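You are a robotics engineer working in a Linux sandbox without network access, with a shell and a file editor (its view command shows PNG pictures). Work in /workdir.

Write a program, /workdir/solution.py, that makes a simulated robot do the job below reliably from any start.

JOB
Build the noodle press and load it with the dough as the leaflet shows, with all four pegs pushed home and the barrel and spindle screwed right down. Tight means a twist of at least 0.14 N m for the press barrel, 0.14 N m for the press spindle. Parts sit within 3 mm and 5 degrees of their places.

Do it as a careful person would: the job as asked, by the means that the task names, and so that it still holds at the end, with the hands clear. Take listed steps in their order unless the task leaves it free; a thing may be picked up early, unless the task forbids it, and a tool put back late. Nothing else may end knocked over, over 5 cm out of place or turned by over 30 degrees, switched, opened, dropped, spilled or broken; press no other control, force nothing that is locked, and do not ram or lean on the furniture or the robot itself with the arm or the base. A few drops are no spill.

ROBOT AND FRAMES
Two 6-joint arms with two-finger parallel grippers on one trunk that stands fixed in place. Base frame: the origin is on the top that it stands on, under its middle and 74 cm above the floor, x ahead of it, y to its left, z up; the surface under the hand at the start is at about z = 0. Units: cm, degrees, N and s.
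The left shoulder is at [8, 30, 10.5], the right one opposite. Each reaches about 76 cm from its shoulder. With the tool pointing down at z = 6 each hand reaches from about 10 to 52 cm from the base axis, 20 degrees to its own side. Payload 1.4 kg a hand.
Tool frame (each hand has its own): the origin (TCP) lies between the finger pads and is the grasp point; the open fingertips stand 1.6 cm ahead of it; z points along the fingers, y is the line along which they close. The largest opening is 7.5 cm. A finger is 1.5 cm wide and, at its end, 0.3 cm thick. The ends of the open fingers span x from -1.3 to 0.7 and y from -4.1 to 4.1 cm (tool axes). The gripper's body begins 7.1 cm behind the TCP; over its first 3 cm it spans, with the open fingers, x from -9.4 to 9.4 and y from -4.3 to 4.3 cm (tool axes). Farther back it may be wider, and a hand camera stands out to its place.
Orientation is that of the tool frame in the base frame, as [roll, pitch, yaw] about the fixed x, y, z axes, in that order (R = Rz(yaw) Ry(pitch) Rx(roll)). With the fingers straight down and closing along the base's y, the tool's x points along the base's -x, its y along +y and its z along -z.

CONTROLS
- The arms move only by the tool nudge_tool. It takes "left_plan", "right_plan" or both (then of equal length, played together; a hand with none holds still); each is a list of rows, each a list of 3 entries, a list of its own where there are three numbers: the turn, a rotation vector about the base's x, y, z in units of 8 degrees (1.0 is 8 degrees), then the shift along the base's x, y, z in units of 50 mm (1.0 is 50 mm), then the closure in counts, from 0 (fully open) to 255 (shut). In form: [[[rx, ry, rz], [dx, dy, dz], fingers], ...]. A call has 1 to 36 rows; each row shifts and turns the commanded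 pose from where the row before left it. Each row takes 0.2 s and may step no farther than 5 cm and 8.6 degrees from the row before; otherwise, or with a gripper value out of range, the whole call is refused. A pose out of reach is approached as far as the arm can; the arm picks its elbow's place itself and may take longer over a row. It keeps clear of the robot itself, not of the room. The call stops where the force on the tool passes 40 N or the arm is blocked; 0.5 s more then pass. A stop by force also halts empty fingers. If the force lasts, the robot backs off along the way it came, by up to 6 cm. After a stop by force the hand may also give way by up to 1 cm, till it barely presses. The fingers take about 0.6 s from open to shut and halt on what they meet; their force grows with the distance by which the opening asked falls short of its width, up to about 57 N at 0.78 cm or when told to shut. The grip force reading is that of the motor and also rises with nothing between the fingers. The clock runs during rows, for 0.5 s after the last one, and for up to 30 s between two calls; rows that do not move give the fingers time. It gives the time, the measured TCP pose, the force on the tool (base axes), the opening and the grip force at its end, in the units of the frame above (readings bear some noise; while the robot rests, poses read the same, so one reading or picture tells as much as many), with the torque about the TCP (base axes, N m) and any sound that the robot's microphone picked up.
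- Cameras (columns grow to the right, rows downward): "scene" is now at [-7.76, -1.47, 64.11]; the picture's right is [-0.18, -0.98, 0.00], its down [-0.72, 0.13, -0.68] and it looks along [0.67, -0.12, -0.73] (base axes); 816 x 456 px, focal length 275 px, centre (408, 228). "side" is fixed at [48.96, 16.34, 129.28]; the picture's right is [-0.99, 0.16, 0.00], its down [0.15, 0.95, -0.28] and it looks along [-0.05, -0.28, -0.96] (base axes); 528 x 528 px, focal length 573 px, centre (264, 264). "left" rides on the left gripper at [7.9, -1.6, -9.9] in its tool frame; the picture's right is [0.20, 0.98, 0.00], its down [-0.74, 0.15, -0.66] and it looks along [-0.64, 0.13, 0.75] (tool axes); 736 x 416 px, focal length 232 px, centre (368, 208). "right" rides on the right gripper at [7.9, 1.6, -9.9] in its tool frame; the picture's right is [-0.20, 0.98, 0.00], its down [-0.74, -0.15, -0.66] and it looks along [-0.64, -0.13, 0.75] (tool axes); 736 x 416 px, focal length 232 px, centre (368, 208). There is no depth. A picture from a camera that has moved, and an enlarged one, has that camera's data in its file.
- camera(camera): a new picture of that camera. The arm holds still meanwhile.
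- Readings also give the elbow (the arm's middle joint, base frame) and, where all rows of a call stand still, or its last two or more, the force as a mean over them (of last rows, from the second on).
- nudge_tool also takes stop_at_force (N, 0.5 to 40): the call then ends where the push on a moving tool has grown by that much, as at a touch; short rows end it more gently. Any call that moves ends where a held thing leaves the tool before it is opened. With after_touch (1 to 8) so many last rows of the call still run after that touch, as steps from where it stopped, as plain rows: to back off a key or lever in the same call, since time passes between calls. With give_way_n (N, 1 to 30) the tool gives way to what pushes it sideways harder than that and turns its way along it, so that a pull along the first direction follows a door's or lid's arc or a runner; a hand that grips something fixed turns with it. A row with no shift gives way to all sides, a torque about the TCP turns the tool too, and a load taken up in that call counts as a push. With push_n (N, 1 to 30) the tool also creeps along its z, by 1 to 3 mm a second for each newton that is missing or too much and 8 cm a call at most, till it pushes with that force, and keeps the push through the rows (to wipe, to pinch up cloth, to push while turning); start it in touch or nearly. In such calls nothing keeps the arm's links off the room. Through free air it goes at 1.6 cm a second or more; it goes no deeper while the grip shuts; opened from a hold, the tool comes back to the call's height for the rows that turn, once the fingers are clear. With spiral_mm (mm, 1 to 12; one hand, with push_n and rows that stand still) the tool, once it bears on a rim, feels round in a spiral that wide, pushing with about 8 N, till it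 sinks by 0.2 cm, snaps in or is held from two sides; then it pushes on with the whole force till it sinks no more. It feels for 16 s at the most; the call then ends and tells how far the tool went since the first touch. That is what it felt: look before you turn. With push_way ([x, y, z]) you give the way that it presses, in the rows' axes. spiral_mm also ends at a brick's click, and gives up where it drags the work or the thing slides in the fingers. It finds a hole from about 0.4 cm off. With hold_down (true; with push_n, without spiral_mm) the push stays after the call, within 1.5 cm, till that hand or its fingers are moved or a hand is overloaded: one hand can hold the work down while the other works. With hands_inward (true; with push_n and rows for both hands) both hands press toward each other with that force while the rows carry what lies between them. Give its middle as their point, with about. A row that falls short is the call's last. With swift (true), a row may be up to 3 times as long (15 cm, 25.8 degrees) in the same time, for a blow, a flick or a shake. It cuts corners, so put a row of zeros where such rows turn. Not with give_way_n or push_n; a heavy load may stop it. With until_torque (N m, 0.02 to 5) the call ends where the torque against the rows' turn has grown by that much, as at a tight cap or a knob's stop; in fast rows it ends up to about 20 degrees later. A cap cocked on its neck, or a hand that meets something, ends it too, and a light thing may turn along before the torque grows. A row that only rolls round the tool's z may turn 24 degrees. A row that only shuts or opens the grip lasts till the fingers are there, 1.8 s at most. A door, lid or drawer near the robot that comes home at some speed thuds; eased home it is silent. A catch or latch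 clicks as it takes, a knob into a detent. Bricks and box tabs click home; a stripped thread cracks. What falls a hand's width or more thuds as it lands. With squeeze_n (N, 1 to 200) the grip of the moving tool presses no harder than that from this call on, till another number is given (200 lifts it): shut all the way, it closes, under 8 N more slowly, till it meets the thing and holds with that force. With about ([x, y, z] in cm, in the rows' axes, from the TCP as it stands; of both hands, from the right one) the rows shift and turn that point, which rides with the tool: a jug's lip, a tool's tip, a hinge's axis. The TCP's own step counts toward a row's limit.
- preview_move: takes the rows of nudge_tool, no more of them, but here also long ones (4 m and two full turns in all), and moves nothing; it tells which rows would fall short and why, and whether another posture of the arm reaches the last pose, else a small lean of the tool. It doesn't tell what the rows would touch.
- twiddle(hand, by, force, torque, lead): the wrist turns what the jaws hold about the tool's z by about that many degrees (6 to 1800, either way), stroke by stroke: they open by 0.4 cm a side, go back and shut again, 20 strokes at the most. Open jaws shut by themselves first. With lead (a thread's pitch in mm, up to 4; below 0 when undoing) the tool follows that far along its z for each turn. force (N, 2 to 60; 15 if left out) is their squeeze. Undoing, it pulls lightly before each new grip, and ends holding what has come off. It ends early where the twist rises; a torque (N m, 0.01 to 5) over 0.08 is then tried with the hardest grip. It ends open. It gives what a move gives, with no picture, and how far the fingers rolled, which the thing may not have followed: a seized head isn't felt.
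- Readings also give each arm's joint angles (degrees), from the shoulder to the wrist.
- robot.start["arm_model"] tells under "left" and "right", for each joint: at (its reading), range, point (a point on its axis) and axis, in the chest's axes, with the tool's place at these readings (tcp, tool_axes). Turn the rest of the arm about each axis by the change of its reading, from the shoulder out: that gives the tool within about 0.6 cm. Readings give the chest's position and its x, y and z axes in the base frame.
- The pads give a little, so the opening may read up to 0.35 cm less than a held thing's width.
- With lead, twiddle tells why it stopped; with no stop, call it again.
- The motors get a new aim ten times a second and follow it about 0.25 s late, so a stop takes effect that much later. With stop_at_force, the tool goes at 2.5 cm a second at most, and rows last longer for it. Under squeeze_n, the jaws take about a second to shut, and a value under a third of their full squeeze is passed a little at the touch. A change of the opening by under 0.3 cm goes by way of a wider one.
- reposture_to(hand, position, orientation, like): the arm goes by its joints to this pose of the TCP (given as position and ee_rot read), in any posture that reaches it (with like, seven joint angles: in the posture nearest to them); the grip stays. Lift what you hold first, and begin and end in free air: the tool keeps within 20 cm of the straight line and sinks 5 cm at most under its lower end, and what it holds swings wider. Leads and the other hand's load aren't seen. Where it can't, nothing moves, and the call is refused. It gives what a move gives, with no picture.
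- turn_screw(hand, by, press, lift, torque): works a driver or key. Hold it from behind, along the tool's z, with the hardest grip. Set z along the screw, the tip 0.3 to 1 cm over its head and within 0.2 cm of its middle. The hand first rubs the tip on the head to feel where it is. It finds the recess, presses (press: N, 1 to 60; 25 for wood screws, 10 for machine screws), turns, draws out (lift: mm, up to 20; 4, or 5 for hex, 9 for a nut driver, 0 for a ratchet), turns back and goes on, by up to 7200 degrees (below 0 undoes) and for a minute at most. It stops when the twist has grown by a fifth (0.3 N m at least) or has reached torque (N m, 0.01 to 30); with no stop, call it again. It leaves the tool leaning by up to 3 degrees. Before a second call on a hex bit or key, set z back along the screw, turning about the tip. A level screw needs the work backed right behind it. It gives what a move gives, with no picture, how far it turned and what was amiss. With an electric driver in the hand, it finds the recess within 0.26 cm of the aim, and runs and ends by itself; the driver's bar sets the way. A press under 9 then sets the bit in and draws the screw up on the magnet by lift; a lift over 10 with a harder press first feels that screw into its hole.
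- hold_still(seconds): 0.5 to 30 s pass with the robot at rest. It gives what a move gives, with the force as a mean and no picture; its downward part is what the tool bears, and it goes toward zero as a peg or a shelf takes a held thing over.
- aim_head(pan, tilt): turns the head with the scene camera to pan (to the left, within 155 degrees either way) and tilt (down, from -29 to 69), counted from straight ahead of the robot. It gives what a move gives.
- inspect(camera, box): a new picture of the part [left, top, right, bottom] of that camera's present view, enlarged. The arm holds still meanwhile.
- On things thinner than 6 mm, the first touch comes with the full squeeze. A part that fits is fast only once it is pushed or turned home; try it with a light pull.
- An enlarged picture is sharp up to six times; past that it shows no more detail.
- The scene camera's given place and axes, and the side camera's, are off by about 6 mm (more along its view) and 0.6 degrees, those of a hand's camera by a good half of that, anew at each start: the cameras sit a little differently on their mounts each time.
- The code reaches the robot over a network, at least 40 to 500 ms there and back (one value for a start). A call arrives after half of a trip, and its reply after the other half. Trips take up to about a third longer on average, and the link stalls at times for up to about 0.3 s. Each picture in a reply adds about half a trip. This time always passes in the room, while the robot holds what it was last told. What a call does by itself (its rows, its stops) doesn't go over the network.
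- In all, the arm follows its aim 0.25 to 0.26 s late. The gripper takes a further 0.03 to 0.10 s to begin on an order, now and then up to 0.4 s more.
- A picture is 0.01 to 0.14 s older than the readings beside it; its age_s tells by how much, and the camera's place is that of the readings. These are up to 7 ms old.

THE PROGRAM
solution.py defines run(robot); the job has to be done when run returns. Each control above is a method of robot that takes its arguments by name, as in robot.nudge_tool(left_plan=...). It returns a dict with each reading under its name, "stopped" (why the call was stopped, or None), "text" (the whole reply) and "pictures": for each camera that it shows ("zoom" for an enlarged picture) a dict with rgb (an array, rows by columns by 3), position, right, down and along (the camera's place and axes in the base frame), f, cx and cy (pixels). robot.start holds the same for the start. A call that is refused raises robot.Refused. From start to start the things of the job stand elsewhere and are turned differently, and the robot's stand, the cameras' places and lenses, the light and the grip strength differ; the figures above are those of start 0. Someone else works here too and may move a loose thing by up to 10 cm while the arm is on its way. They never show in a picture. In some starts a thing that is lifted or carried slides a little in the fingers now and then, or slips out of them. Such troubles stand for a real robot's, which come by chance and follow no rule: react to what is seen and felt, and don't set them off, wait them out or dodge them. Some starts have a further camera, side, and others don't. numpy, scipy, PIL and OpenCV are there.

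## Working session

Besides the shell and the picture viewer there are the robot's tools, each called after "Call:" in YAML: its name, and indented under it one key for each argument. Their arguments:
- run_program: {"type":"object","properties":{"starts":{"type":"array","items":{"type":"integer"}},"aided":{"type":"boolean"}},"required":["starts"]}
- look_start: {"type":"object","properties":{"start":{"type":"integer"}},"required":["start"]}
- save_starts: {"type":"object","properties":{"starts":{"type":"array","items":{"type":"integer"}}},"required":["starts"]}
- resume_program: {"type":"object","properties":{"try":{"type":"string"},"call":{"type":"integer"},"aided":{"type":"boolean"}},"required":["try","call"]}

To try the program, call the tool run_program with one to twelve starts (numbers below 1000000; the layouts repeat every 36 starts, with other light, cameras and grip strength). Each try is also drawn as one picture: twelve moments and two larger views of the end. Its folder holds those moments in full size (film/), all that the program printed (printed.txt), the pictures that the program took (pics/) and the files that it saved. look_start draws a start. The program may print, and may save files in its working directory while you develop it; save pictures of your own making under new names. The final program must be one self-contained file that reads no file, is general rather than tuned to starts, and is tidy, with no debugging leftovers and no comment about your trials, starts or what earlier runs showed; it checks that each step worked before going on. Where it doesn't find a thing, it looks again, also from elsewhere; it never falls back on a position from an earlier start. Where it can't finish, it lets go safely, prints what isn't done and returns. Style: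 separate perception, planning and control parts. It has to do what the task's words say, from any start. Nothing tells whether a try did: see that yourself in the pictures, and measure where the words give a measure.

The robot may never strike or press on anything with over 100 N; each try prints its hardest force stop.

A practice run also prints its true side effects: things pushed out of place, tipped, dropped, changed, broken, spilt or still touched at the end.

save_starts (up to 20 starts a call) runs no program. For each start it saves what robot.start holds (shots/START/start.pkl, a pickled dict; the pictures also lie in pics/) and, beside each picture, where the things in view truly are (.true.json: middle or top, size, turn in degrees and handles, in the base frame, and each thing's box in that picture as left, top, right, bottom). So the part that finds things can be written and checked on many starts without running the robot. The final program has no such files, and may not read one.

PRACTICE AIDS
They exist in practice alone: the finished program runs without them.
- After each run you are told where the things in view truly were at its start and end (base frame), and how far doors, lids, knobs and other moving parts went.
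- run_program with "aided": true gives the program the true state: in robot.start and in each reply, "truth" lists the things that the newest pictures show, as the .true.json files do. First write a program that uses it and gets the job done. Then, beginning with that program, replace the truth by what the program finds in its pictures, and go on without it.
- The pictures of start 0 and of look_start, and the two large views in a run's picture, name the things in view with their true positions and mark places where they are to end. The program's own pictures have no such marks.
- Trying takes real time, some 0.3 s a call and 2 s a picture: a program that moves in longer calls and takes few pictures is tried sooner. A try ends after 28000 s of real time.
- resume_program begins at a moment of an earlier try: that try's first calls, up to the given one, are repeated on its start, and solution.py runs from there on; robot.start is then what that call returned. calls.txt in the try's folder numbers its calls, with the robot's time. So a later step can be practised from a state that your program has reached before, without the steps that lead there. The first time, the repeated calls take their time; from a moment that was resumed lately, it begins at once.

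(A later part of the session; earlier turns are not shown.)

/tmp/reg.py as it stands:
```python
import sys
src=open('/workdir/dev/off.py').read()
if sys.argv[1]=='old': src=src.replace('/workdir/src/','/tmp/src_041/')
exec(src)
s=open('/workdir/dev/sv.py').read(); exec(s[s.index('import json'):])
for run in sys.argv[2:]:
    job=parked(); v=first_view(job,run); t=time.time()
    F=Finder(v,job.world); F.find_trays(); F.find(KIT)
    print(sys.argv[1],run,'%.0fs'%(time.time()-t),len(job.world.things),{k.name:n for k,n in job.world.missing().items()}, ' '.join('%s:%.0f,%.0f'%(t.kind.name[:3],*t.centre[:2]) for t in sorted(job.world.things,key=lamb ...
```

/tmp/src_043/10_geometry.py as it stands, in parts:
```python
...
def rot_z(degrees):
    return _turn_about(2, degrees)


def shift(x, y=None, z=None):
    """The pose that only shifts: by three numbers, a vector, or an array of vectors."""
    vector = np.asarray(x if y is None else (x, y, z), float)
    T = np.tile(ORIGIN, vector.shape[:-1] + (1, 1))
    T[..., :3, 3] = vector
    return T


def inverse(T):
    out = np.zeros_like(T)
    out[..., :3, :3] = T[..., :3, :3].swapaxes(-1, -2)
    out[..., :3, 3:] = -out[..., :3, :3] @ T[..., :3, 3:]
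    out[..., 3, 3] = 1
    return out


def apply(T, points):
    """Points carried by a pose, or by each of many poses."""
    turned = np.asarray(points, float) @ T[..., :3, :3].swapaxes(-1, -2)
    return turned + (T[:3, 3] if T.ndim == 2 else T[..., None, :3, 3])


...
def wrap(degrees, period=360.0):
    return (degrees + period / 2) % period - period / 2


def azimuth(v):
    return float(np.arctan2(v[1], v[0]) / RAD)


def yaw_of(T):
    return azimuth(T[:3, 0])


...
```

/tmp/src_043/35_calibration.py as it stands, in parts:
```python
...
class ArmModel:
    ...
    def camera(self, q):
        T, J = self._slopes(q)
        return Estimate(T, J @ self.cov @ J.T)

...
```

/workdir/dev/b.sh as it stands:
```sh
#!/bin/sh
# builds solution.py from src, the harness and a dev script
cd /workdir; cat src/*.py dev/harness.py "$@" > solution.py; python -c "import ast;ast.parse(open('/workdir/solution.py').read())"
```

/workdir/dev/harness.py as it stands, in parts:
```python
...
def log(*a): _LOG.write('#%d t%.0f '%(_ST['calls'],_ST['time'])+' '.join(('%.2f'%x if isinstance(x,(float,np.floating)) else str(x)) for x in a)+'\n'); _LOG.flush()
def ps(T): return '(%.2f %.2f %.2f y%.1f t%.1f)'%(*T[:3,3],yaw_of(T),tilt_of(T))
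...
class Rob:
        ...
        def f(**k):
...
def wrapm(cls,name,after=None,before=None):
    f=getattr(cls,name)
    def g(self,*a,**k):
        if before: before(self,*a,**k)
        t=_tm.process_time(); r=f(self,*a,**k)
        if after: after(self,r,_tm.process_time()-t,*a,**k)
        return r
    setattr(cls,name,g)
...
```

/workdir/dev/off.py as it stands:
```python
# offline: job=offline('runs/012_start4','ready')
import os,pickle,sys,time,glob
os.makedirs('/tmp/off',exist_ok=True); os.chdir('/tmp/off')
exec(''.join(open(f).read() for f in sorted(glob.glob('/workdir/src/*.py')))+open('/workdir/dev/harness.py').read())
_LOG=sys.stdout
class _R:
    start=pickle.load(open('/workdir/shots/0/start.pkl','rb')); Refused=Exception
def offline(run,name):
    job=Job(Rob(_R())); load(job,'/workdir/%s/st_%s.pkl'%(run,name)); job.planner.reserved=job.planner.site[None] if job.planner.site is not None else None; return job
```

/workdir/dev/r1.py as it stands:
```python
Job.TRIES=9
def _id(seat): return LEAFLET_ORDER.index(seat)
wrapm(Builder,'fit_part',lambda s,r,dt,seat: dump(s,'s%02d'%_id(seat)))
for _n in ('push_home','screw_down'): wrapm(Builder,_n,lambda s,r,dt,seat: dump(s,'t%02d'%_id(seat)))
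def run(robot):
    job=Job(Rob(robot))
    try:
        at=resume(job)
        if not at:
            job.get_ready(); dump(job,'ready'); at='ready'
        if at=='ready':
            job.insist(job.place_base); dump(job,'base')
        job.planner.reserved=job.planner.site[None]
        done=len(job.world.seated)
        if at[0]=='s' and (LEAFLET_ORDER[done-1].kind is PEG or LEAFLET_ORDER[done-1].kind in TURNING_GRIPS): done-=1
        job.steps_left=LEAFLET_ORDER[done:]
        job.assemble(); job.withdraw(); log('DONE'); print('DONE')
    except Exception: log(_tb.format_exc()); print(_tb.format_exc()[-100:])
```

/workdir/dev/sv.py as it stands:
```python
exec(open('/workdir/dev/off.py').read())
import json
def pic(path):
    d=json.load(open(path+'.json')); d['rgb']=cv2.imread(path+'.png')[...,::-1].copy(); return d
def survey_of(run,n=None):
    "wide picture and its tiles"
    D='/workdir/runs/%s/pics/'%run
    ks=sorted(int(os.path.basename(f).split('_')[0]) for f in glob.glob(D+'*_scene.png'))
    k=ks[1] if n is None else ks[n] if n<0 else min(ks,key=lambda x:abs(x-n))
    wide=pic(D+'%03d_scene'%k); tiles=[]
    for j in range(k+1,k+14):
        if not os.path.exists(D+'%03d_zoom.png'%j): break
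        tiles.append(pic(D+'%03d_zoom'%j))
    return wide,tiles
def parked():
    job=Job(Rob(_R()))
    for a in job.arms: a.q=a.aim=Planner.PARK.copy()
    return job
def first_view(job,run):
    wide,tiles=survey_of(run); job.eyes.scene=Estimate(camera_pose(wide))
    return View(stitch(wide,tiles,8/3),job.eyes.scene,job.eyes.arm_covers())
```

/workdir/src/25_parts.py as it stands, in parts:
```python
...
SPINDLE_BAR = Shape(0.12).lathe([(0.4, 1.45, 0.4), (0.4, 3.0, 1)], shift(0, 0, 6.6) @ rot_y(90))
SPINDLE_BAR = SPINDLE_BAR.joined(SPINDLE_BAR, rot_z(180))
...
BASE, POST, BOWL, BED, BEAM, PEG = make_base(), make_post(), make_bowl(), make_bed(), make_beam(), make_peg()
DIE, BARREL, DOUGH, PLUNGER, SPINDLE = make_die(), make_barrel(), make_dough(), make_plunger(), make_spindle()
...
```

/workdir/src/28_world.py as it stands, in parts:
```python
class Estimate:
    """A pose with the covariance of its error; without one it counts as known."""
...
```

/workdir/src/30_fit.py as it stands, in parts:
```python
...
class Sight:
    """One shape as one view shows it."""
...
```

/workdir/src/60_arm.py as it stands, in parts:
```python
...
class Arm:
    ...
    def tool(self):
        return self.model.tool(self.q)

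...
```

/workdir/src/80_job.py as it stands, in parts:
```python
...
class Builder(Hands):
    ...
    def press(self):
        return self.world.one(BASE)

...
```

```bash
cd /workdir; export OMP_NUM_THREADS=1; cat > dev/tl.py <<'EOF'
def truth_now(job,cam='scene'):
    r=job.robot.camera(camera=cam); return r.get('truth') or []
def rel(job,tag,names):
    tr=truth_now(job); b=[t for t in tr if t['name']=='press base']
    if not b: return
    b=b[0]; yaw=yaw_of(job.press.T); yb=yaw+wrap(b['yaw']-yaw,180); B=shift(*b['centre'][:2],0)@rot_z(yb); out=[]
    for t in tr:
        p=apply(inverse(B),t['centre'])
        if any(n in t['name'] for n in names) and abs(p[0])<13 and abs(p[1])<6: out.append('%s(%.2f %.2f %.1f y%+.0f t%.0f)'%(t['name'].split()[-1],*p,wrap(t['yaw']-yb,180),t['tilt']))
    log('TRUTH',tag,'yaw %.0f'%yb,*sorted(out))
wrapm(Builder,'push_home',lambda s,r,dt,seat: rel(s,'after '+seat.name,['peg','post','beam','bed']))
wrapm(Builder,'screw_down',lambda s,r,dt,seat: rel(s,'after '+seat.name,['peg','post','beam','bed','barrel','spindle']))
wrapm(Builder,'fit_part',lambda s,r,dt,seat: rel(s,'fitted '+seat.name,['peg','post','beam','bed']) if seat.kind in (SPINDLE,BEAM) else None)
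def _bd(s,f):
    rel(s,'before lowering',['dough','barrel']); P=inverse(s.press.T)@f.arm.tool@f.part.T; log('   believed',ps(P),'tool heading',azimuth((inverse(s.press.T)@f.arm.tool)[:3,2]))
wrapm(Builder,'lower_dough',lambda s,r,dt,f: rel(s,'lowered',['dough','barrel']),_bd)
_fb0=find_bar
def find_bar(sights,sp,proof):
    if proof>.5 and sp.T[2,3]<10:
        o=[]
        for turn in np.arange(-90,90,6):
            pose=Estimate(sp.T@rot_z(turn)); bars=[Sight(x.view,SPINDLE_BAR,pose,[*x.others,(x.shape,pose)]) for x in sights]; _fit0(bars,(.18,))
            w=sum(b.weights.sum() for b in bars); o.append((turn,w,sum(b.weights@b.support for b in bars)/max(w,1)))
        log('  BAR',*['%d:%.0f*%.2f'%x for x in o if abs(x[0])<13 or x[2]>.45])
    return _fb0(sights,sp,proof)
EOF
dev/b.sh dev/tl.py dev/r1.py; python /tmp/reg.py new 043_start17 043_start24 043_start2 043_start13 2>&1 | grep -v FOUND | cut -c1-250
```

```text
new 043_start17 15s 16 {'peg': 1} bar:35,-46 die:44,-42 dou:35,-57 peg:25,-47 peg:30,-47 peg:41,-67 plu:52,-50 spi:44,-58
new 043_start24 11s 16 {'peg': 1} bar:34,-42 die:24,-48 dou:42,-48 peg:24,-37 peg:27,-59 peg:29,-37 plu:57,-5 spi:49,-45
new 043_start2 10s 15 {'peg': 2} bar:37,-50 die:25,-18 dou:36,-56 peg:29,-48 peg:32,-67 plu:20,-27 spi:41,-66
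new 043_start13 14s 14 {'dough': 1, 'peg': 2} bar:36,-47 die:45,-23 peg:30,-51 peg:30,-58 plu:44,-30 spi:49,-67
```

```bash
cd /workdir; for s in 17 24 2 13; do grep "FOUND" runs/043_start$s/log.txt | head -3 | cut -c1-200; echo; done
```

```text
#14 t16   FOUND 14 cpu 12.3
#35 t70   FOUND [('peg', '(15.37 -57.75 -0.03 y-3.4 t0.0)')] cpu 0.4
#53 t107   FOUND [('base', '(59.33 -11.32 -0.00 y15.7 t0.1)')] cpu 0.9

#17 t16   FOUND 14 cpu 10.1
#38 t65   FOUND [('peg', '(9.40 -43.95 -0.00 y149.9 t0.0)')] cpu 0.4
#415 t787   FOUND [] cpu 0.0

#14 t16   FOUND 13 cpu 9.0
#35 t65   FOUND [('peg', '(18.16 -53.34 -0.01 y117.3 t0.0)'), ('peg', '(3.98 -48.98 2.40 y130.0 t83.8)')] cpu 2.3
#535 t1051   FOUND [] cpu 0.0

#14 t15   FOUND 13 cpu 9.2
#35 t63   FOUND [('peg', '(9.89 -44.47 -0.05 y-36.6 t0.1)')] cpu 2.6
#37 t68   FOUND [('peg', '(14.86 -63.60 -0.02 y120.4 t0.0)')] cpu 0.3
```

Call:
run_program:
  starts: [17,2,13,24,7,22]
  aided: true

```text
start 17: the program ran to its end; ended at 2061 s after 800 calls; force stops 0; side effects: none; picture: runs/047_start17/film.png
truly, at the start (base frame, cm): press base middle [58.5, -12.7, 1.6], turned 15.0 degrees; press post middle [48.6, 27.6, 13.3], turned -72.0 degrees; press post middle [51.4, 19.0, 13.3], turned -72.0 degrees; steel bowl middle [22.7, -9.1, 2.2], turned -145.0 degrees; press bed middle [41.0, 20.4, 1.8], turned -72.0 degrees; noodle die middle [43.5, -43.2, 1.3], turned 116.0 degrees; rice dough middle [34.2, -58.2, 1.9], turned 151.0 degrees; press plunger middle [51.0, -50.9, 2.9], turned -85.0 degrees; press beam middle [32.4, 17.6, 1.5], turned -72.0 degrees; press peg middle [28.7, -47.8, 1.4], turned -90.0 degrees; press peg middle [39.5, -68.3, 0.9], turned 73.0 degrees; press peg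 middle [23.7, -47.8, 1.4], turned -90.0 degrees; press peg middle [14.5, -58.2, 0.9], turned -4.0 degrees; press barrel middle [34.0, -46.3, 3.6], turned -156.0 degrees; press spindle middle [43.4, -59.2, 2.1], turned 176.0 degrees; frame tray middle [39.6, 19.9, 1.4], turned -72.0 degrees
truly, at the end (base frame, cm): press base middle [10.9, 9.3, 1.8], turned -1.0 degrees; press post middle [13.9, -0.7, 2.7], turned -91.0 degrees; press post middle [2.8, 9.1, 13.5], turned 178.0 degrees; steel bowl middle [-1.3, 16.9, 4.5], turned -142.0 degrees; press bed middle [41.1, 20.4, 1.8], turned -72.0 degrees; noodle die middle [43.5, -43.2, 1.3], turned 116.0 degrees; rice dough middle [34.2, -58.2, 1.9], turned 151.0 degrees; press plunger middle [51.0, -50.9, 2.9], turned -85.0 degrees; press beam middle [32.6, 17.6, 1.5], turned -72.0 degrees; press peg middle [28.7, -47.8, 1.4], turned -90.0 degrees; press peg middle [39.5, -68.3, 0.9], turned 73.0 degrees; press peg middle [23.7, -47.8, 1.4], turned -90.0 degrees; press peg middle [14.5, -58.2, 0.9], turned -4.0 degrees; press barrel middle [34.0, -46.3, 3.6], turned -156.0 degrees; press spindle middle [43.4, -59.2, 2.1], turned 176.0 degrees; frame tray middle [39.7, 19.9, 1.4], turned -72.0 degrees
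ion.py", line 3261, in insist
    raise Stuck(str(trouble))
<run_path>.Stuck: the base is not found

start 2: the program ran to its end; ended at 1470 s after 730 calls; force stops 0; side effects: none; picture: runs/047_start2/film.png
truly, at the start (base frame, cm): press base middle [38.5, -13.6, 1.6], turned -93.0 degrees; press post middle [48.6, 24.2, 13.3], turned -91.0 degrees; press post middle [48.5, 15.2, 13.3], turned -91.0 degrees; steel bowl middle [47.7, -39.9, 2.7], turned 93.0 degrees; press bed middle [53.5, -3.7, 1.3], turned -111.0 degrees; noodle die middle [24.7, -18.6, 0.8], turned 81.0 degrees; rice dough middle [35.7, -56.0, 1.9], turned -90.0 degrees; press plunger middle [20.1, -27.3, 2.4], turned -151.0 degrees; press beam middle [33.6, 19.1, 1.5], turned -46.0 degrees; press peg middle [28.7, -47.8, 1.4], turned -90.0 degrees; press peg middle [32.0, -67.1, 0.9], turned 41.0 degrees; press peg middle [18.3, -53.2, 0.9], turned 116.0 degrees; press peg middle [2.8, -50.1, 0.9], turned -172.0 degrees; press barrel middle [37.4, -49.9, 3.6], turned 71.0 degrees; press spindle middle [40.6, -66.2, 3.9], turned 36.0 degrees; frame tray middle [37.5, 19.8, 1.4], turned -91.0 degrees
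truly, at the end (base frame, cm): press base middle [38.3, -8.5, 1.6], turned -101.0 degrees; press post middle [39.8, -0.6, 13.4], turned -101.0 degrees; press post middle [36.8, -16.4, 13.4], turned -101.0 degrees; steel bowl middle [38.2, -8.5, 5.0], turned 176.0 degrees; press bed middle [38.3, -8.5, 10.1], turned 79.0 degrees; noodle die middle [38.2, -8.5, 11.6], turned 129.0 degrees; rice dough middle [38.2, -8.5, 13.7], turned -3.0 degrees; press plunger middle [38.2, -8.4, 17.5], turned -58.0 degrees; press beam middle [38.3, -8.5, 22.4], turned -101.0 degrees; press peg middle [36.7, -16.4, 11.5], turned 79.0 degrees; press peg middle [36.8, -16.4, 24.3], turned 79.0 degrees; press peg middle [39.8, -0.6, 24.3], turned -101.0 degrees; press peg middle [39.8, -0.6, 11.5], turned -101.0 degrees; press barrel middle [38.3, -8.5, 13.7], turned 47.0 degrees; press spindle middle [38.3, -8.5, 24.2], turned 81.0 degrees; fittings tray middle [37.2, -47.5, 1.6], turned -90.0 degrees
DONE

start 13: the program ran to its end; ended at 1287 s after 689 calls; force stops 0; side effects: none; picture: runs/047_start13/film.png
truly, at the start (base frame, cm): press base middle [35.8, -9.7, 1.6], turned 164.0 degrees; press post middle [47.5, 25.6, 13.3], turned -91.0 degrees; press post middle [47.4, 16.6, 13.3], turned -91.0 degrees; steel bowl middle [27.1, -27.3, 2.2], turned -56.0 degrees; press bed middle [38.0, 21.2, 1.8], turned -91.0 degrees; noodle die middle [45.5, -23.5, 0.8], turned 179.0 degrees; rice dough middle [34.2, -65.4, 1.4], turned 11.0 degrees; press plunger middle [44.2, -30.7, 2.4], turned 179.0 degrees; press beam middle [29.0, 21.3, 1.5], turned -91.0 degrees; press peg middle [29.7, -51.3, 1.4], turned 34.0 degrees; press peg middle [29.9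, -58.1, 1.4], turned 145.0 degrees; press peg middle [10.1, -44.9, 0.9], turned -37.0 degrees; press peg middle [15.0, -63.8, 0.9], turned 121.0 degrees; press barrel middle [35.7, -47.5, 3.6], turned -90.0 degrees; press spindle middle [48.6, -66.9, 3.9], turned 114.0 degrees; frame tray middle [36.5, 21.2, 1.4], turned -91.0 degrees
truly, at the end (base frame, cm): press base middle [36.3, -6.3, 1.6], turned 82.0 degrees; press post middle [37.5, 1.7, 13.4], turned -99.0 degrees; press post middle [35.1, -14.2, 13.4], turned -98.0 degrees; steel bowl middle [36.4, -6.3, 5.0], turned -31.0 degrees; press bed middle [36.3, -6.2, 10.1], turned -99.0 degrees; noodle die middle [36.3, -6.3, 11.6], turned 133.0 degrees; rice dough middle [36.1, -6.1, 13.7], turned 89.0 degrees; press plunger middle [36.2, -6.2, 17.5], turned 140.0 degrees; press beam middle [36.3, -6.2, 22.4], turned -98.0 degrees; press peg middle [35.1, -14.2, 11.5], turned 81.0 degrees; press peg middle [37.5, 1.8, 24.3], turned -97.0 degrees; press peg middle [37.5, 1.7, 11.5], turned -99.0 degrees; press peg middle [35.2, -14.2, 24.3], turned 82.0 degrees; press barrel middle [36.3, -6.2, 13.7], turned -4.0 degrees; press spindle middle [36.3, -6.2, 24.2], turned -98.0 degrees; fittings tray middle [37.2, -47.5, 1.6], turned -90.0 degrees
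DONE

start 24: the program ran to its end; ended at 1351 s after 617 calls; force stops 0; side effects: none; picture: runs/047_start24/film.png
truly, at the start (base frame, cm): press base middle [32.9, -3.7, 1.6], turned 168.0 degrees; press post middle [50.4, 31.1, 13.3], turned -112.0 degrees; press post middle [47.1, 22.7, 13.3], turned -112.0 degrees; steel bowl middle [46.7, -32.0, 2.7], turned -90.0 degrees; press bed middle [39.9, 30.4, 1.8], turned -112.0 degrees; noodle die middle [23.8, -47.9, 1.3], turned -159.0 degrees; rice dough middle [41.6, -48.5, 1.9], turned -56.0 degrees; press plunger middle [56.3, -5.3, 2.4], turned 169.0 degrees; press beam middle [31.6, 33.7, 1.5], turned -112.0 degrees; press peg middle [28.7, -37.8, 1.4], turned -90.0 degrees; press peg middle [26.5, -58.9, 0.9], turned -168.0 degrees; press peg middle [23.7, -37.8, 1.4], turned -90.0 degrees; press peg middle [9.3, -44.1, 0.9], turned 150.0 degrees; press barrel middle [34.2, -42.6, 3.6], turned 177.0 degrees; press spindle middle [48.2, -45.0, 4.4], turned -90.0 degrees; frame tray middle [38.6, 31.0, 1.4], turned -112.0 degrees
truly, at the end (base frame, cm): press base middle [29.1, -2.2, 1.6], turned 122.0 degrees; press post middle [46.4, -2.1, 3.7], turned -56.0 degrees; press post middle [36.8, 10.6, 4.3], turned -57.0 degrees; steel bowl middle [29.1, -2.2, 5.0], turned 31.0 degrees; press bed middle [41.0, 3.9, 4.1], turned -55.0 degrees; noodle die middle [23.8, -47.9, 1.3], turned -159.0 degrees; rice dough middle [41.6, -48.5, 1.9], turned -56.0 degrees; press plunger middle [56.3, -5.3, 2.4], turned 169.0 degrees; press beam middle [31.6, 33.7, 1.5], turned -112.0 degrees; press peg middle [40.7, -21.0, 0.9], turned 1.0 degrees; press peg middle [26.5, -58.9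, 0.9], turned -168.0 degrees; press peg middle [23.7, -37.8, 1.4], turned -90.0 degrees; press peg middle [9.3, -44.1, 0.9], turned 150.0 degrees; press barrel middle [34.2, -42.6, 3.6], turned 176.0 degrees; press spindle middle [48.2, -45.0, 4.4], turned -90.0 degrees; fittings tray middle [37.2, -37.5, 1.6], turned -90.0 degrees
, line 3261, in insist
    raise Stuck(str(trouble))
<run_path>.Stuck: the arm fell short of a pose

start 7: the program ran to its end; ended at 1460 s after 751 calls; force stops 0; side effects: none; picture: runs/047_start7/film.png
truly, at the start (base frame, cm): press base middle [33.9, 15.8, 1.6], turned 89.0 degrees; press post middle [48.9, 63.2, 13.3], turned -85.0 degrees; press post middle [49.7, 54.2, 13.3], turned -85.0 degrees; steel bowl middle [41.7, -7.0, 2.7], turned -90.0 degrees; press bed middle [39.8, 58.0, 1.8], turned -85.0 degrees; noodle die middle [28.9, -27.5, 0.8], turned -33.0 degrees; rice dough middle [30.7, -21.0, 1.9], turned -90.0 degrees; press plunger middle [45.4, 16.7, 2.4], turned 103.0 degrees; press beam middle [32.3, 33.7, 1.0], turned -4.0 degrees; press peg middle [26.5, -4.3, 1.4], turned 33.0 degrees; press peg middle [23.7, -18.7, 1.4], turned 90.0 degrees; press peg middle [19.9, -7.2, 1.4], turned 171.0 degrees; press peg middle [18.1, -21.0, 1.4], turned 128.0 degrees; press barrel middle [37.3, -16.4, 3.6], turned 168.0 degrees; press spindle middle [41.7, -26.2, 3.9], turned 133.0 degrees; fittings tray middle [32.2, -12.5, 1.6], turned -90.0 degrees
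truly, at the end (base frame, cm): press base middle [35.8, 14.1, 1.6], turned 107.0 degrees; press post middle [38.1, 6.4, 13.4], turned -74.0 degrees; press post middle [33.5, 21.8, 13.4], turned -73.0 degrees; steel bowl middle [35.8, 14.1, 5.0], turned -48.0 degrees; press bed middle [35.8, 14.1, 10.1], turned -73.0 degrees; noodle die middle [35.9, 14.0, 11.6], turned 65.0 degrees; rice dough middle [35.7, 14.1, 13.7], turned 1.0 degrees; press plunger middle [35.8, 14.0, 17.5], turned 177.0 degrees; press beam middle [35.8, 14.1, 22.4], turned -73.0 degrees; press peg middle [38.1, 6.3, 11.5], turned 106.0 degrees; press peg middle [33.5, 21.8, 11.5], turned -73.0 degrees; press peg middle [38.3, 6.2, 24.3], turned 107.0 degrees; press peg middle [33.5, 21.8, 24.3], turned -73.0 degrees; press barrel middle [35.8, 14.1, 13.7], turned -156.0 degrees; press spindle middle [35.8, 14.1, 24.2], turned 99.0 degrees; blue napkin middle [37.2, -60.8, 1.5], its own corners [[34.3, -51.8, 2.6], [29.8, -67.7, 0.1], [44.2, -65.4, 0.1], [44.4, -51.1, 0.1]], 29% lying open
DONE

start 22: the program ran to its end; ended at 1388 s after 737 calls; force stops 0; side effects: none; picture: runs/047_start22/film.png
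truly, at the start (base frame, cm): press base middle [40.9, 12.6, 1.6], turned 123.0 degrees; press post middle [48.3, 53.6, 13.3], turned -97.0 degrees; press post middle [47.1, 44.7, 13.3], turned -97.0 degrees; steel bowl middle [40.6, -11.0, 2.7], turned -84.0 degrees; press bed middle [38.3, 50.4, 1.8], turned -97.0 degrees; noodle die middle [12.7, -8.6, 0.8], turned -55.0 degrees; rice dough middle [42.6, -37.4, 1.4], turned 10.0 degrees; press plunger middle [20.0, 14.6, 2.4], turned -47.0 degrees; press beam middle [29.2, 30.9, 1.0], turned -8.0 degrees; press peg middle [28.7, -17.8, 1.4], turned -90.0 degrees; press peg middle [28.7, -23.7, 1.4], turned 90.0 degrees; press peg middle [23.5, -19.6, 1.4], turned 133.0 degrees; press peg middle [24.5, -28.6, 1.4], turned 175.0 degrees; press barrel middle [34.6, -20.9, 3.6], turned 22.0 degrees; press spindle middle [47.1, -27.9, 4.4], turned 144.0 degrees; fittings tray middle [37.2, -17.5, 1.6], turned -90.0 degrees
truly, at the end (base frame, cm): press base middle [33.7, 10.3, 1.6], turned 104.0 degrees; press post middle [35.7, 2.5, 13.4], turned -76.0 degrees; press post middle [31.8, 18.0, 13.4], turned -76.0 degrees; steel bowl middle [33.7, 10.2, 5.0], turned -42.0 degrees; press bed middle [33.7, 10.3, 10.1], turned -76.0 degrees; noodle die middle [33.8, 10.3, 11.6], turned 102.0 degrees; rice dough middle [33.6, 10.1, 13.7], turned 90.0 degrees; press plunger middle [33.7, 10.3, 17.5], turned -120.0 degrees; press beam middle [33.8, 10.3, 22.4], turned -76.0 degrees; press peg middle [31.8, 18.1, 11.5], turned -76.0 degrees; press peg middle [35.7, 2.4, 24.3], turned 106.0 degrees; press peg middle [35.7, 2.4, 11.5], turned 105.0 degrees; press peg middle [31.8, 18.1, 24.3], turned -76.0 degrees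; press barrel middle [33.7, 10.3, 13.7], turned -44.0 degrees; press spindle middle [33.8, 10.3, 24.2], turned -78.0 degrees; frame tray middle [36.8, 50.6, 1.4], turned -97.0 degrees
DONE
```

```bash
cd /workdir; for s in 17 24; do grep -n "MISHAP\|PLAN\|FOUND \[(\|CHECK\|INJECT\|IDENT\|STOPPED\|TEXT" runs/047_start$s/log.txt | cut -c1-200 | head -42; echo; done
```

```text
28:#35 t74   FOUND [('peg', '(15.35 -57.75 -0.03 y-3.4 t0.0)')] cpu 0.4
31:#35 t74  PLAN base right cost 1.59 13 of 13 tilt 30 (59.43 -11.92 0.00 y15.7 t0.0) (38.00 -10.00 0.00 y77.9 t0.0) cpu 0.1
44:#48 t120 STOPPED stopped in row 7 (right hand): the held thing left the tool; the commanded pose is now the measured one
45:#49 t123 MISHAP Mishap stopped in row 7 (right hand): the held thing left the tool; the commanded pose is now the measured one send < follow < trace < slide < carry_base < place_base < insist
49:#58 t130   FOUND [('base', '(38.58 -9.84 0.05 y77.6 t0.0)')] cpu 0.7
51:#58 t130  PLAN left post (52.03 19.83 0.60 y-71.9 t0.1) cost 1.8 grip 0 w1.6 tool tilt 60 head 18 put None cpu 0.0
80:#87 t187   CHECK k0087 first post q mera=0.80 sure=0.83 sure=0.88 [-0.02 -0.05 0.01 | 0.2 0.1 -0.0] (-8.02 -0.05 0.71 y180.0 t0.2) True
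82:#87 t187  PLAN left post (49.23 28.38 0.59 y-71.9 t0.1) cost 1.2 grip 0 w1.6 tool tilt 60 head 18 put None cpu 0.0
112:#117 t241 MISHAP Mishap the press shifts as the second post comes near line_up < insert < fit_part < do_step < insist
141:#151 t317   FOUND [('post', '(15.44 2.85 -0.01 y37.3 t0.7)')] cpu 1.1
202:#211 t498 MISHAP Mishap the base is not found take_stock < insist
206:#220 t504   FOUND [('post', '(24.54 -8.68 0.84 y96.5 t70.1)')] cpu 3.3
279:#295 t721 MISHAP Mishap the base is not found take_stock < insist
356:#379 t944 MISHAP Mishap the base is not found take_stock < insist
433:#463 t1167 MISHAP Mishap the base is not found take_stock < insist
510:#547 t1391 MISHAP Mishap the base is not found take_stock < insist
587:#630 t1608 MISHAP Mishap the base is not found take_stock < insist
664:#713 t1820 MISHAP Mishap the base is not found take_stock < insist
743:#800 t2061 MISHAP Mishap the base is not found take_stock < insist

28:#38 t68   FOUND [('peg', '(9.17 -44.25 0.00 y149.9 t0.0)')] cpu 0.4
31:#38 t68  PLAN base right cost 0.26 13 of 13 tilt 10 (33.05 -3.63 0.00 y167.9 t0.0) (33.50 0.00 0.00 y100.0 t0.0) cpu 0.8
47:#53 t120  PLAN left post (50.69 31.24 0.54 y-111.6 t0.5) cost 1.4 grip 0 w1.6 tool tilt 60 head -22 put None cpu 0.0
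69:#74 t160   CHECK k0074 first post q mera=0.76 sure=0.77 sure=0.77 [-0.03 -0.06 0.01 | 0.7 0.4 0.3] (-8.03 -0.06 0.71 y-179.7 t0.8) True
71:#74 t160  PLAN left post (47.38 22.88 0.50 y-111.6 t0.5) cost 1.4 grip 0 w1.6 tool tilt 60 head -22 put None cpu 0.0
97:#99 t210   CHECK k0099 second post q mera=0.79 sure=0.82 sure=0.84 [-0.00 0.02 0.01 | -0.0 0.1 0.9] (8.00 0.02 0.71 y-179.1 t0.1) True
99:#99 t210  PLAN right bowl (46.90 -32.03 0.41 y-30.4 t0.3) cost 1.1 grip 3 w0.5 tool tilt 42 head -31 put None cpu 0.1
117:#116 t245   CHECK k0116 bowl q mera=0.77 sure=0.76 sure=0.72 [0.10 -0.01 -0.02 | 0.2 -0.2 0.0] (0.10 -0.01 2.68 y60.0 t0.3) True
119:#116 t245  PLAN left bed (40.18 30.59 0.49 y68.2 t0.2) cost 0.7 grip 29 w3.9 tool tilt 47 head -37 put None cpu 0.0
145:#141 t295   CHECK k0141 bed q mera=0.75 sure=0.75 sure=0.76 [-0.02 0.04 0.01 | -0.1 0.0 -0.0] (-0.02 0.04 8.81 y180.0 t0.1) True
147:#141 t295  PLAN right peg (28.83 -37.93 0.49 y-90.1 t0.0) cost 3.4 grip 5 w1.6 tool tilt 47 head -90 put None cpu 0.1
168:#163 t336   CHECK k0163 first lower peg q sure=0.62 sure=0.84 col=1.00 [-0.54 -0.11 0.05 | -0.6 -2.9 -1.4] (-10.69 -0.11 10.55 y-1.4 t2.9) False
169:#163 t336 MISHAP Mishap the first lower peg does not sit right fit_part < do_step < insist
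174:#175 t343  PLAN right peg (35.64 -10.37 10.58 y97.9 t2.9) cost 10.2 grip 5 w1.6 tool tilt 50 head 83 put (37.50 -31.50 0.50 y-60.0 t0.0) cpu 0.9
188:#190 t380  PLAN right peg (37.50 -31.50 0.50 y-60.0 t0.0) cost 5.6 grip 5 w1.6 tool tilt 47 head -60 put None cpu 0.1
200:#203 t404 MISHAP Mishap the first lower peg and its place are not both in sight line_up < insert < fit_part < do_step < insist
287:#299 t648 MISHAP Mishap the base is not found take_stock < insist
364:#385 t863 MISHAP Mishap the base is not found take_stock < insist
423:#453 t1020 TEXT ['right hand out of reach, approached as far as the arm can: row 1 (row 1: joint 4 at its end (1 is at the shoulder); short by 0.9 cm and 0.0 degrees)']
442:#471 t1063 MISHAP Mishap the base is not found take_stock < insist
463:#500 t1124 TEXT ['right hand out of reach, approached as far as the arm can: row 28 (row 28: joint 4 at its end (1 is at the shoulder); short by 0.7 cm and 3.0 degrees)']
464:#501 t1125 TEXT ['right hand out of reach, approached as far as the arm can: row 2 (row 2: joint 4 at its end (1 is at the shoulder); short by 0.7 cm and 3.0 degrees)']
465:#502 t1126 TEXT ['right hand out of reach, approached as far as the arm can: row 1 (row 1: joint 4 at its end (1 is at the shoulder); short by 0.6 cm and 3.0 degrees)']
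466:#502 t1126 MISHAP Mishap the arm fell short of a pose send < follow < go < travel < search < take_stock < insist
517:#561 t1254 TEXT ['right hand out of reach, approached as far as the arm can: row 13 (row 13: joint 4 at its end (1 is at the shoulder); short by 3.5 cm and 4.0 degrees)']
524:#568 t1273 TEXT ['right hand out of reach, approached as far as the arm can: row 28 (row 28: joint 4 at its end (1 is at the shoulder); short by 0.7 cm and 3.0 degrees)']
525:#569 t1274 TEXT ['right hand out of reach, approached as far as the arm can: row 2 (row 2: joint 4 at its end (1 is at the shoulder); short by 0.7 cm and 3.0 degrees)']
526:#570 t1275 TEXT ['right hand out of reach, approached as far as the arm can: row 1 (row 1: joint 4 at its end (1 is at the shoulder); short by 0.5 cm and 2.0 degrees)']
527:#570 t1275 MISHAP Mishap the arm fell short of a pose send < follow < go < travel < search < take_stock < insist
542:#593 t1313 TEXT ['right hand out of reach, approached as far as the arm can: row 12 (row 12: joint 4 at its end (1 is at the shoulder); short by 1.3 cm and 1.0 degrees)']
543:#594 t1314 TEXT ['right hand out of reach, approached as far as the arm can: row 2 (row 2: joint 4 at its end (1 is at the shoulder); short by 1.0 cm and 1.0 degrees)']
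544:#595 t1315 TEXT ['right hand out of reach, approached as far as the arm can: row 1 (row 1: joint 4 at its end (1 is at the shoulder); short by 1.1 cm and 1.0 degrees)']
545:#595 t1315 MISHAP Mishap the arm fell short of a pose send < follow < go < travel < search < take_stock < insist
558:#616 t1350 TEXT ['right hand out of reach, approached as far as the arm can: row 15 (row 15: joint 4 at its end (1 is at the shoulder); short by 1.2 cm and 1.0 degrees)']
559:#617 t1351 TEXT ['right hand out of reach, approached as far as the arm can: row 1 (row 1: joint 4 at its end (1 is at the shoulder); short by 1.0 cm and 1.0 degrees)']
560:#617 t1351 MISHAP Mishap the arm fell short of a pose send < follow < go < travel < search < take_stock < insist
```

```bash
cd /workdir; sed -n 96,122p runs/047_start17/log.txt | cut -c1-250; echo; sed -n 147,204p runs/047_start24/log.txt | cut -c1-250
```

```text
#101 t210    mv shake [0.31 -0.16 0.43 | -0.8 -0.7 0.4] off 0.67
#102 t212    mv shake [0.28 -0.19 0.40 | -0.6 -0.6 0.4] off 0.62
#103 t215    mv shake [0.22 -0.13 0.37 | -0.9 -0.8 0.2] off 0.58
#104 t217    mv shake [0.20 -0.11 0.32 | -0.9 -0.5 -0.0] off 0.49
#105 t219    mv l CONT (38.81 -1.66 9.89 y169.0 t118.6) miss [0.04 -0.16 1.46 | -0.7 -1.6 0.1] F [-0.7, 1.9, 4.1] M [0.09, -0.09, -0.09] op 1.56 
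#107 t228    mv l CONT (38.65 -1.59 9.45 y167.9 t119.4) miss [-0.11 -0.09 0.49 | 0.0 -0.9 0.0] F [-0.4, 0.3, 1.9] M [-0.04, -0.23, 0.0] op 1.56 
#107 t228  WIGGLE second post 1.53 dist 2.05
#108 t230    mv l CONT (38.63 -1.61 9.37 y167.8 t119.3) miss [-0.13 -0.11 0.94 | 0.1 -1.1 0.0] F [-2.3, 1.3, 4.7] M [0.07, -0.13, -0.03] op 1.56 
#108 t230  PUSHED second post False dist 1.98
#109 t232    mv l free (38.39 -1.61 9.62 y168.2 t121.3) miss [-0.39 -0.11 -1.01 | 0.2 1.0 -0.0] F [1.6, -0.9, -3.5] M [-0.17, -0.37, 0.11] op 1.56 
#111 t232   LOOK k0111 left True q held=0.66 mera=0.75 sure=0.75 tool [-0.01 0.04 -0.08 | -0.1 -0.3 -0.0] base[-0.90 0.00 0.11 | 0.1 -0.0 1.2] held [0.18 0.03 0.24 | -0.5 0.1 0.1] cpu 0.4
#112 t234    mv l free (37.20 -1.06 9.85 y168.0 t122.6) miss [-0.38 0.41 -1.18 | 1.3 2.2 -0.2] F [1.3, -1.1, -3.3] M [-0.12, -0.26, 0.11] op 1.56 
#113 t236    mv shake [-0.56 0.42 -1.19 | 1.7 1.7 0.1] off 1.66
#114 t239    mv shake [-0.37 0.45 -0.80 | 1.9 1.2 -0.5] off 1.23
#115 t241    mv shake [-0.25 0.47 -0.63 | 1.7 0.9 -0.5] off 1.03
#117 t241   LOOK k0117 left True q held=0.59 mera=0.65 sure=0.62 tool [0.07 -0.00 -0.10 | 0.3 0.5 -0.1] base[-0.42 1.01 0.08 | 0.6 -0.9 -0.6] held [-0.01 0.02 -0.02 | -0.2 -0.0 0.2] cpu 0.4
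#117 t241 MISHAP Mishap the press shifts as the second post comes near line_up < insert < fit_part < do_step < insist
#118 t244    mv l free (36.92 -0.41 14.12 y162.4 t124.2) miss [-0.46 0.60 -1.47 | 2.7 1.8 -0.6] F [0.1, 0.0, -7.6] M [0.1, -0.11, 0.1] op 1.56 
#118 t244    route 3 cpu 0.1
#119 t251    mv l free (21.10 4.31 12.56 y60.4 t116.6) miss [0.50 -1.02 1.84 | -4.5 -2.9 -1.3] F [-0.5, -1.7, 4.4] M [-0.02, 0.04, 0.07] op 1.56 
#120 t251   LOOK k0120 left True q held=0.66 mera=0.55 tool [0.03 0.41 -0.03 | -0.6 0.2 -0.3]  held [0.08 -0.04 -0.16 | -0.4 -0.1 -0.7] cpu 0.4
#121 t253    mv l free (21.49 3.27 11.58 y51.2 t112.7) miss [0.78 -2.12 3.72 | -9.2 -3.9 -3.0] F [0.1, 1.5, 14.0] M [-0.04, -0.03, 0.04] op 1.56 
#122 t256    mv shake [0.72 -2.17 3.26 | -9.7 -3.7 -3.5] off 5.16
#123 t258    mv shake [0.76 -2.45 3.10 | -10.5 -4.2 -4.1] off 5.33
#124 t259    mv l CONT (21.45 3.02 10.64 y46.4 t110.2) miss [0.73 -2.41 3.71 | -11.8 -3.5 -4.3] F [-1.2, 0.2, 18.9] M [-0.25, -0.05, 0.08] op 1.56 
#125 t260    mv l CONT (21.44 2.92 10.62 y45.4 t110.1) miss [0.72 -2.48 3.66 | -12.0 -3.7 -4.4] F [-1.4, 0.0, 19.1] M [-0.29, -0.07, 0.09] op 1.56 
#127 t264    mv l free (21.59 9.02 8.40 y74.3 t121.0) miss [-0.46 0.03 -0.92 | 1.6 2.0 0.3] F [0.1, -0.8, -0.3] M [0.01, 0.0, -0.04] op 3.43 

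#141 t295  PLAN right peg (28.83 -37.93 0.49 y-90.1 t0.0) cost 3.4 grip 5 w1.6 tool tilt 47 head -90 put None cpu 0.1
#141 t295    route 4 cpu 0.3
#142 t300    mv l free (28.90 43.03 33.77 y-154.2 t132.4) miss [0.19 0.14 -0.10 | -0.1 0.4 0.0] F [0.1, -0.9, 0.3] M [-0.02, -0.01, 0.01] op 4.96 
#142 t300    route 3 cpu 0.1
#143 t304    mv r free (28.84 -35.58 6.67 y90.2 t133.1) miss [0.01 0.05 -0.15 | 0.1 0.3 0.0] F [0.0, 0.2, 0.0] M [0.03, 0.02, 0.0] op 3.34 
#145 t304   LOOK k0145 right True q mera=0.80 sure=0.85 tool [0.15 0.07 -0.09 | 0.1 -0.3 -0.2] peg[0.03 0.16 0.05 | 0.0 0.1 0.0]  cpu 0.2
#146 t306    mv r free (28.79 -35.49 4.07 y89.6 t133.2) miss [-0.06 -0.00 -0.11 | 0.1 -0.1 -0.2] F [0.6, 1.2, 1.0] M [0.02, 0.0, 0.04] op 3.34 
#147 t308    mv r free (28.81 -35.46 2.45 y89.7 t133.1) miss [-0.05 0.02 -0.06 | 0.0 -0.3 0.1] F [-0.2, 0.1, -0.2] M [-0.01, 0.03, 0.02] op 3.34 
#148 t309    shut right (200.0, 0.0) 1.50 59.10
#149 t311    mv r free (28.89 -35.57 4.77 y89.9 t132.9) miss [0.03 -0.08 -0.11 | -0.2 -0.1 0.0] F [0.0, -0.9, -0.5] M [0.01, 0.01, 0.01] op 1.50 
#149 t311    route 4 cpu 0.2
#151 t323    mv r free (36.14 -14.35 12.68 y-81.3 t133.0) miss [0.02 -0.16 -0.19 | -0.2 0.4 -0.4] F [-0.6, -0.5, 0.4] M [-0.01, 0.05, -0.01] op 1.50 
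#153 t323   LOOK k0153 right True q held=0.85 mera=0.77 sure=0.70 tool [-0.04 0.10 0.01 | -0.1 -0.0 0.1] base[0.07 -0.12 0.05 | 0.1 -0.3 -0.4] held [0.01 0.01 -0.06 | 0.2 -0.1 0.1] cpu 0.2
#154 t325    mv r free (36.05 -13.60 12.40 y-80.8 t132.6) miss [0.06 -0.08 0.00 | 0.1 0.4 0.0] F [1.0, -0.7, -0.1] M [-0.02, 0.02, 0.01] op 1.50 
#155 t327    mv r CONT (35.77 -12.32 12.40 y-79.9 t132.9) miss [0.00 -0.23 0.08 | -0.0 -0.7 -0.3] F [-0.3, -1.5, 0.6] M [-0.01, 0.04, 0.01] op 1.50 
#156 t329    mv r CONT (35.76 -12.07 12.47 y-80.2 t133.1) miss [0.06 -0.38 0.15 | -0.2 -0.7 -0.5] F [-0.5, -2.1, 1.3] M [0.01, 0.0, 0.05] op 1.50 
#157 t330    mv r CONT (35.75 -12.02 12.46 y-81.4 t133.2) miss [0.11 -0.72 0.13 | -0.4 -0.2 -1.2] F [1.5, -4.2, 4.3] M [0.12, 0.03, 0.02] op 1.50 
#157 t330  PUSHED first lower peg True dist 2.15
#158 t332    mv r CONT (35.81 -12.16 12.46 y-79.3 t133.0) miss [0.06 -0.12 0.14 | -0.1 -0.8 0.2] F [2.0, -1.2, 0.9] M [-0.02, 0.03, 0.04] op 1.50 
#159 t333    mv r CONT (35.83 -12.18 12.45 y-79.5 t133.0) miss [0.08 -0.14 0.13 | -0.1 -0.8 0.1] F [0.8, -0.4, 1.4] M [-0.03, 0.03, 0.0] op 1.50 
#161 t336    mv r free (36.28 -15.23 15.34 y-79.9 t132.5) miss [-0.00 0.09 -0.03 | 0.3 -0.1 0.3] F [-0.9, 0.6, -1.0] M [-0.02, 0.01, 0.01] op 2.60 
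#163 t336   CHECK k0163 first lower peg q sure=0.62 sure=0.84 col=1.00 [-0.54 -0.11 0.05 | -0.6 -2.9 -1.4] (-10.69 -0.11 10.55 y-1.4 t2.9) False
#163 t336 MISHAP Mishap the first lower peg does not sit right fit_part < do_step < insist
#164 t338    mv r free (36.17 -15.11 16.70 y-79.5 t132.6) miss [-0.09 0.04 -0.12 | -0.1 -0.0 0.1] F [-0.6, 0.9, -1.0] M [0.01, -0.04, 0.01] op 2.60 
#165 t343    mv r free (28.98 -42.95 33.67 y142.3 t133.1) miss [-0.00 -0.03 0.08 | -0.2 -0.3 -0.3] F [-0.4, 0.4, -0.2] M [0.0, -0.03, -0.02] op 2.60 
#175 t343   REVIEW missing [] cpu 0.6
#175 t343   FOUND [] cpu 0.0
#175 t343  PLAN right peg (35.64 -10.37 10.58 y97.9 t2.9) cost 10.2 grip 5 w1.6 tool tilt 50 head 83 put (37.50 -31.50 0.50 y-60.0 t0.0) cpu 0.9
#176 t352    mv r free (35.63 -12.77 16.73 y-97.1 t130.1) miss [-0.16 -0.04 -0.07 | -0.1 -0.1 0.1] F [0.1, -0.3, 0.7] M [-0.01, 0.0, -0.01] op 3.40 
#178 t352   LOOK k0178 right True q mera=0.74 sure=0.72 tool [0.07 -0.05 -0.03 | -0.0 -0.1 -0.2] peg[-0.04 0.06 0.01 | 0.2 0.1 0.8]  cpu 0.2
#179 t354    mv r free (35.67 -12.70 14.04 y-96.7 t129.9) miss [-0.12 -0.02 -0.06 | -0.1 0.1 0.0] F [-0.2, 0.5, -0.1] M [-0.02, 0.03, 0.01] op 3.40 
#180 t356    mv r free (35.80 -12.68 12.34 y-96.5 t130.0) miss [0.02 -0.01 -0.09 | -0.1 0.1 0.2] F [0.2, -0.3, 1.2] M [-0.04, 0.02, -0.01] op 3.40 
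#181 t357    shut right (200.0, 0.0) 1.50 59.30
#182 t362    mv r free (35.61 -12.63 27.77 y-95.9 t129.8) miss [-0.14 0.02 -0.04 | -0.0 -0.2 0.4] F [-0.6, 0.9, 0.0] M [-0.02, -0.01, -0.01] op 1.50 
#182 t362    route 4 cpu 0.2
#184 t372    mv r free (36.20 -29.53 4.72 y120.2 t133.2) miss [-0.14 -0.02 -0.12 | 0.1 0.1 0.1] F [-0.6, 0.5, 0.1] M [0.05, 0.03, -0.01] op 1.50 
#185 t372   LOOK k0185 right True q held=0.83 mera=0.80 tool [0.07 0.01 -0.10 | 0.0 -0.0 0.0]  held [-0.13 -0.01 0.00 | -0.0 0.1 0.0] cpu 0.1
#186 t374    mv r free (36.36 -29.50 3.02 y119.7 t132.1) miss [0.01 -0.00 -0.10 | -0.1 -0.3 -0.2] F [-0.5, -0.5, 0.6] M [0.0, 0.0, 0.01] op 1.50 
#187 t375    mv r CONT (36.41 -29.53 2.23 y119.5 t132.1) miss [0.05 -0.03 0.03 | -0.0 -0.4 -0.2] F [0.0, 0.0, 2.4] M [0.01, 0.03, 0.05] op 1.50 
#188 t376    mv r CONT (36.41 -29.53 2.23 y119.5 t132.1) miss [0.05 -0.03 0.03 | -0.0 -0.4 -0.2] F [0.2, 1.1, 0.5] M [-0.01, 0.07, 0.0] op 1.50 
#190 t380    mv r free (36.39 -29.47 6.79 y119.7 t132.1) miss [0.06 -0.03 -0.03 | -0.1 -0.3 -0.2] F [-0.1, 0.1, -0.2] M [0.0, -0.01, 0.01] op 3.31 
#190 t380  PLAN right peg (37.50 -31.50 0.50 y-60.0 t0.0) cost 5.6 grip 5 w1.6 tool tilt 47 head -60 put None cpu 0.1
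#191 t381    mv r free (36.44 -29.45 6.90 y120.0 t133.2) miss [0.09 0.06 0.06 | 0.2 -0.0 0.2] F [0.1, -0.2, -0.6] M [0.04, 0.01, -0.02] op 3.31 
#193 t381   LOOK k0193 right True q mera=0.80 sure=0.81 tool [0.08 0.09 -0.05 | -0.1 -0.0 -0.0] peg[0.09 0.08 -0.04 | -0.1 0.1 -0.1]  cpu 0.2
#194 t383    mv r free (36.54 -29.44 3.90 y120.4 t133.3) miss [0.09 -0.00 -0.20 | 0.1 0.3 0.2] F [-0.2, -0.3, 1.4] M [-0.02, 0.02, 0.05] op 3.31 
#195 t385    mv shake [-0.11 -0.06 -0.18 | -0.2 0.3 -0.2] off 0.23
#196 t387    mv shake [-0.04 0.01 0.10 | 0.0 -0.3 0.2] off 0.12
#197 t389    mv r free (36.49 -29.41 2.47 y120.3 t133.0) miss [0.04 0.02 0.04 | -0.1 0.3 -0.0] F [0.0, 0.0, 0.8] M [0.02, 0.03, 0.0] op 3.31 
#198 t391    shut right (200.0, 0.0) 1.50 58.40
#199 t392    mv r free (36.41 -29.47 4.89 y119.8 t133.1) miss [-0.03 -0.03 0.10 | 0.1 -0.0 -0.1] F [0.4, 0.1, -1.1] M [-0.02, -0.01, 0.02] op 1.50 
#199 t392    route 4 cpu 0.2
#201 t404    mv r free (36.00 -15.06 12.85 y-81.7 t134.2) miss [-0.12 -0.65 -0.20 | -1.3 -0.0 -0.7] F [1.1, -3.3, 1.4] M [-0.01, 0.01, 0.03] op 1.50 
#203 t404   LOOK k0203 right False q held=0.76 mera=0.69 sure=0.39 tool [-0.01 -0.05 0.01 | -0.1 -0.0 -0.1] base[0.00 0.00 0.00 | 0.0 0.0 0.0] held [-0.02 -0.03 0.15 | -0.2 0.3 0.1] cpu 0.3
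#203 t404 MISHAP Mishap the first lower peg and its place are not both in sight line_up < insert < fit_part < do_step < insist
#204 t406    mv r free (36.23 -16.42 16.24 y-81.1 t134.0) miss [0.02 0.13 -0.07 | 0.3 -0.3 0.3] F [-0.2, 0.5, -0.7] M [0.03, 0.04, 0.0] op 1.50 
#204 t406    route 3 cpu 0.1
#205 t413    mv r free (38.65 -20.97 4.35 y-179.8 t133.1) miss [-0.06 -0.00 0.03 | -0.0 0.1 0.3] F [0.7, 0.3, 0.2] M [-0.03, 0.0, 0.03] op 1.50 
#206 t413   LOOK k0206 right True q held=0.84 mera=0.75 tool [0.11 0.06 -0.12 | 0.1 -0.3 -0.1]  held [0.05 0.02 -0.17 | 0.2 -0.3 0.0] cpu 0.1
```

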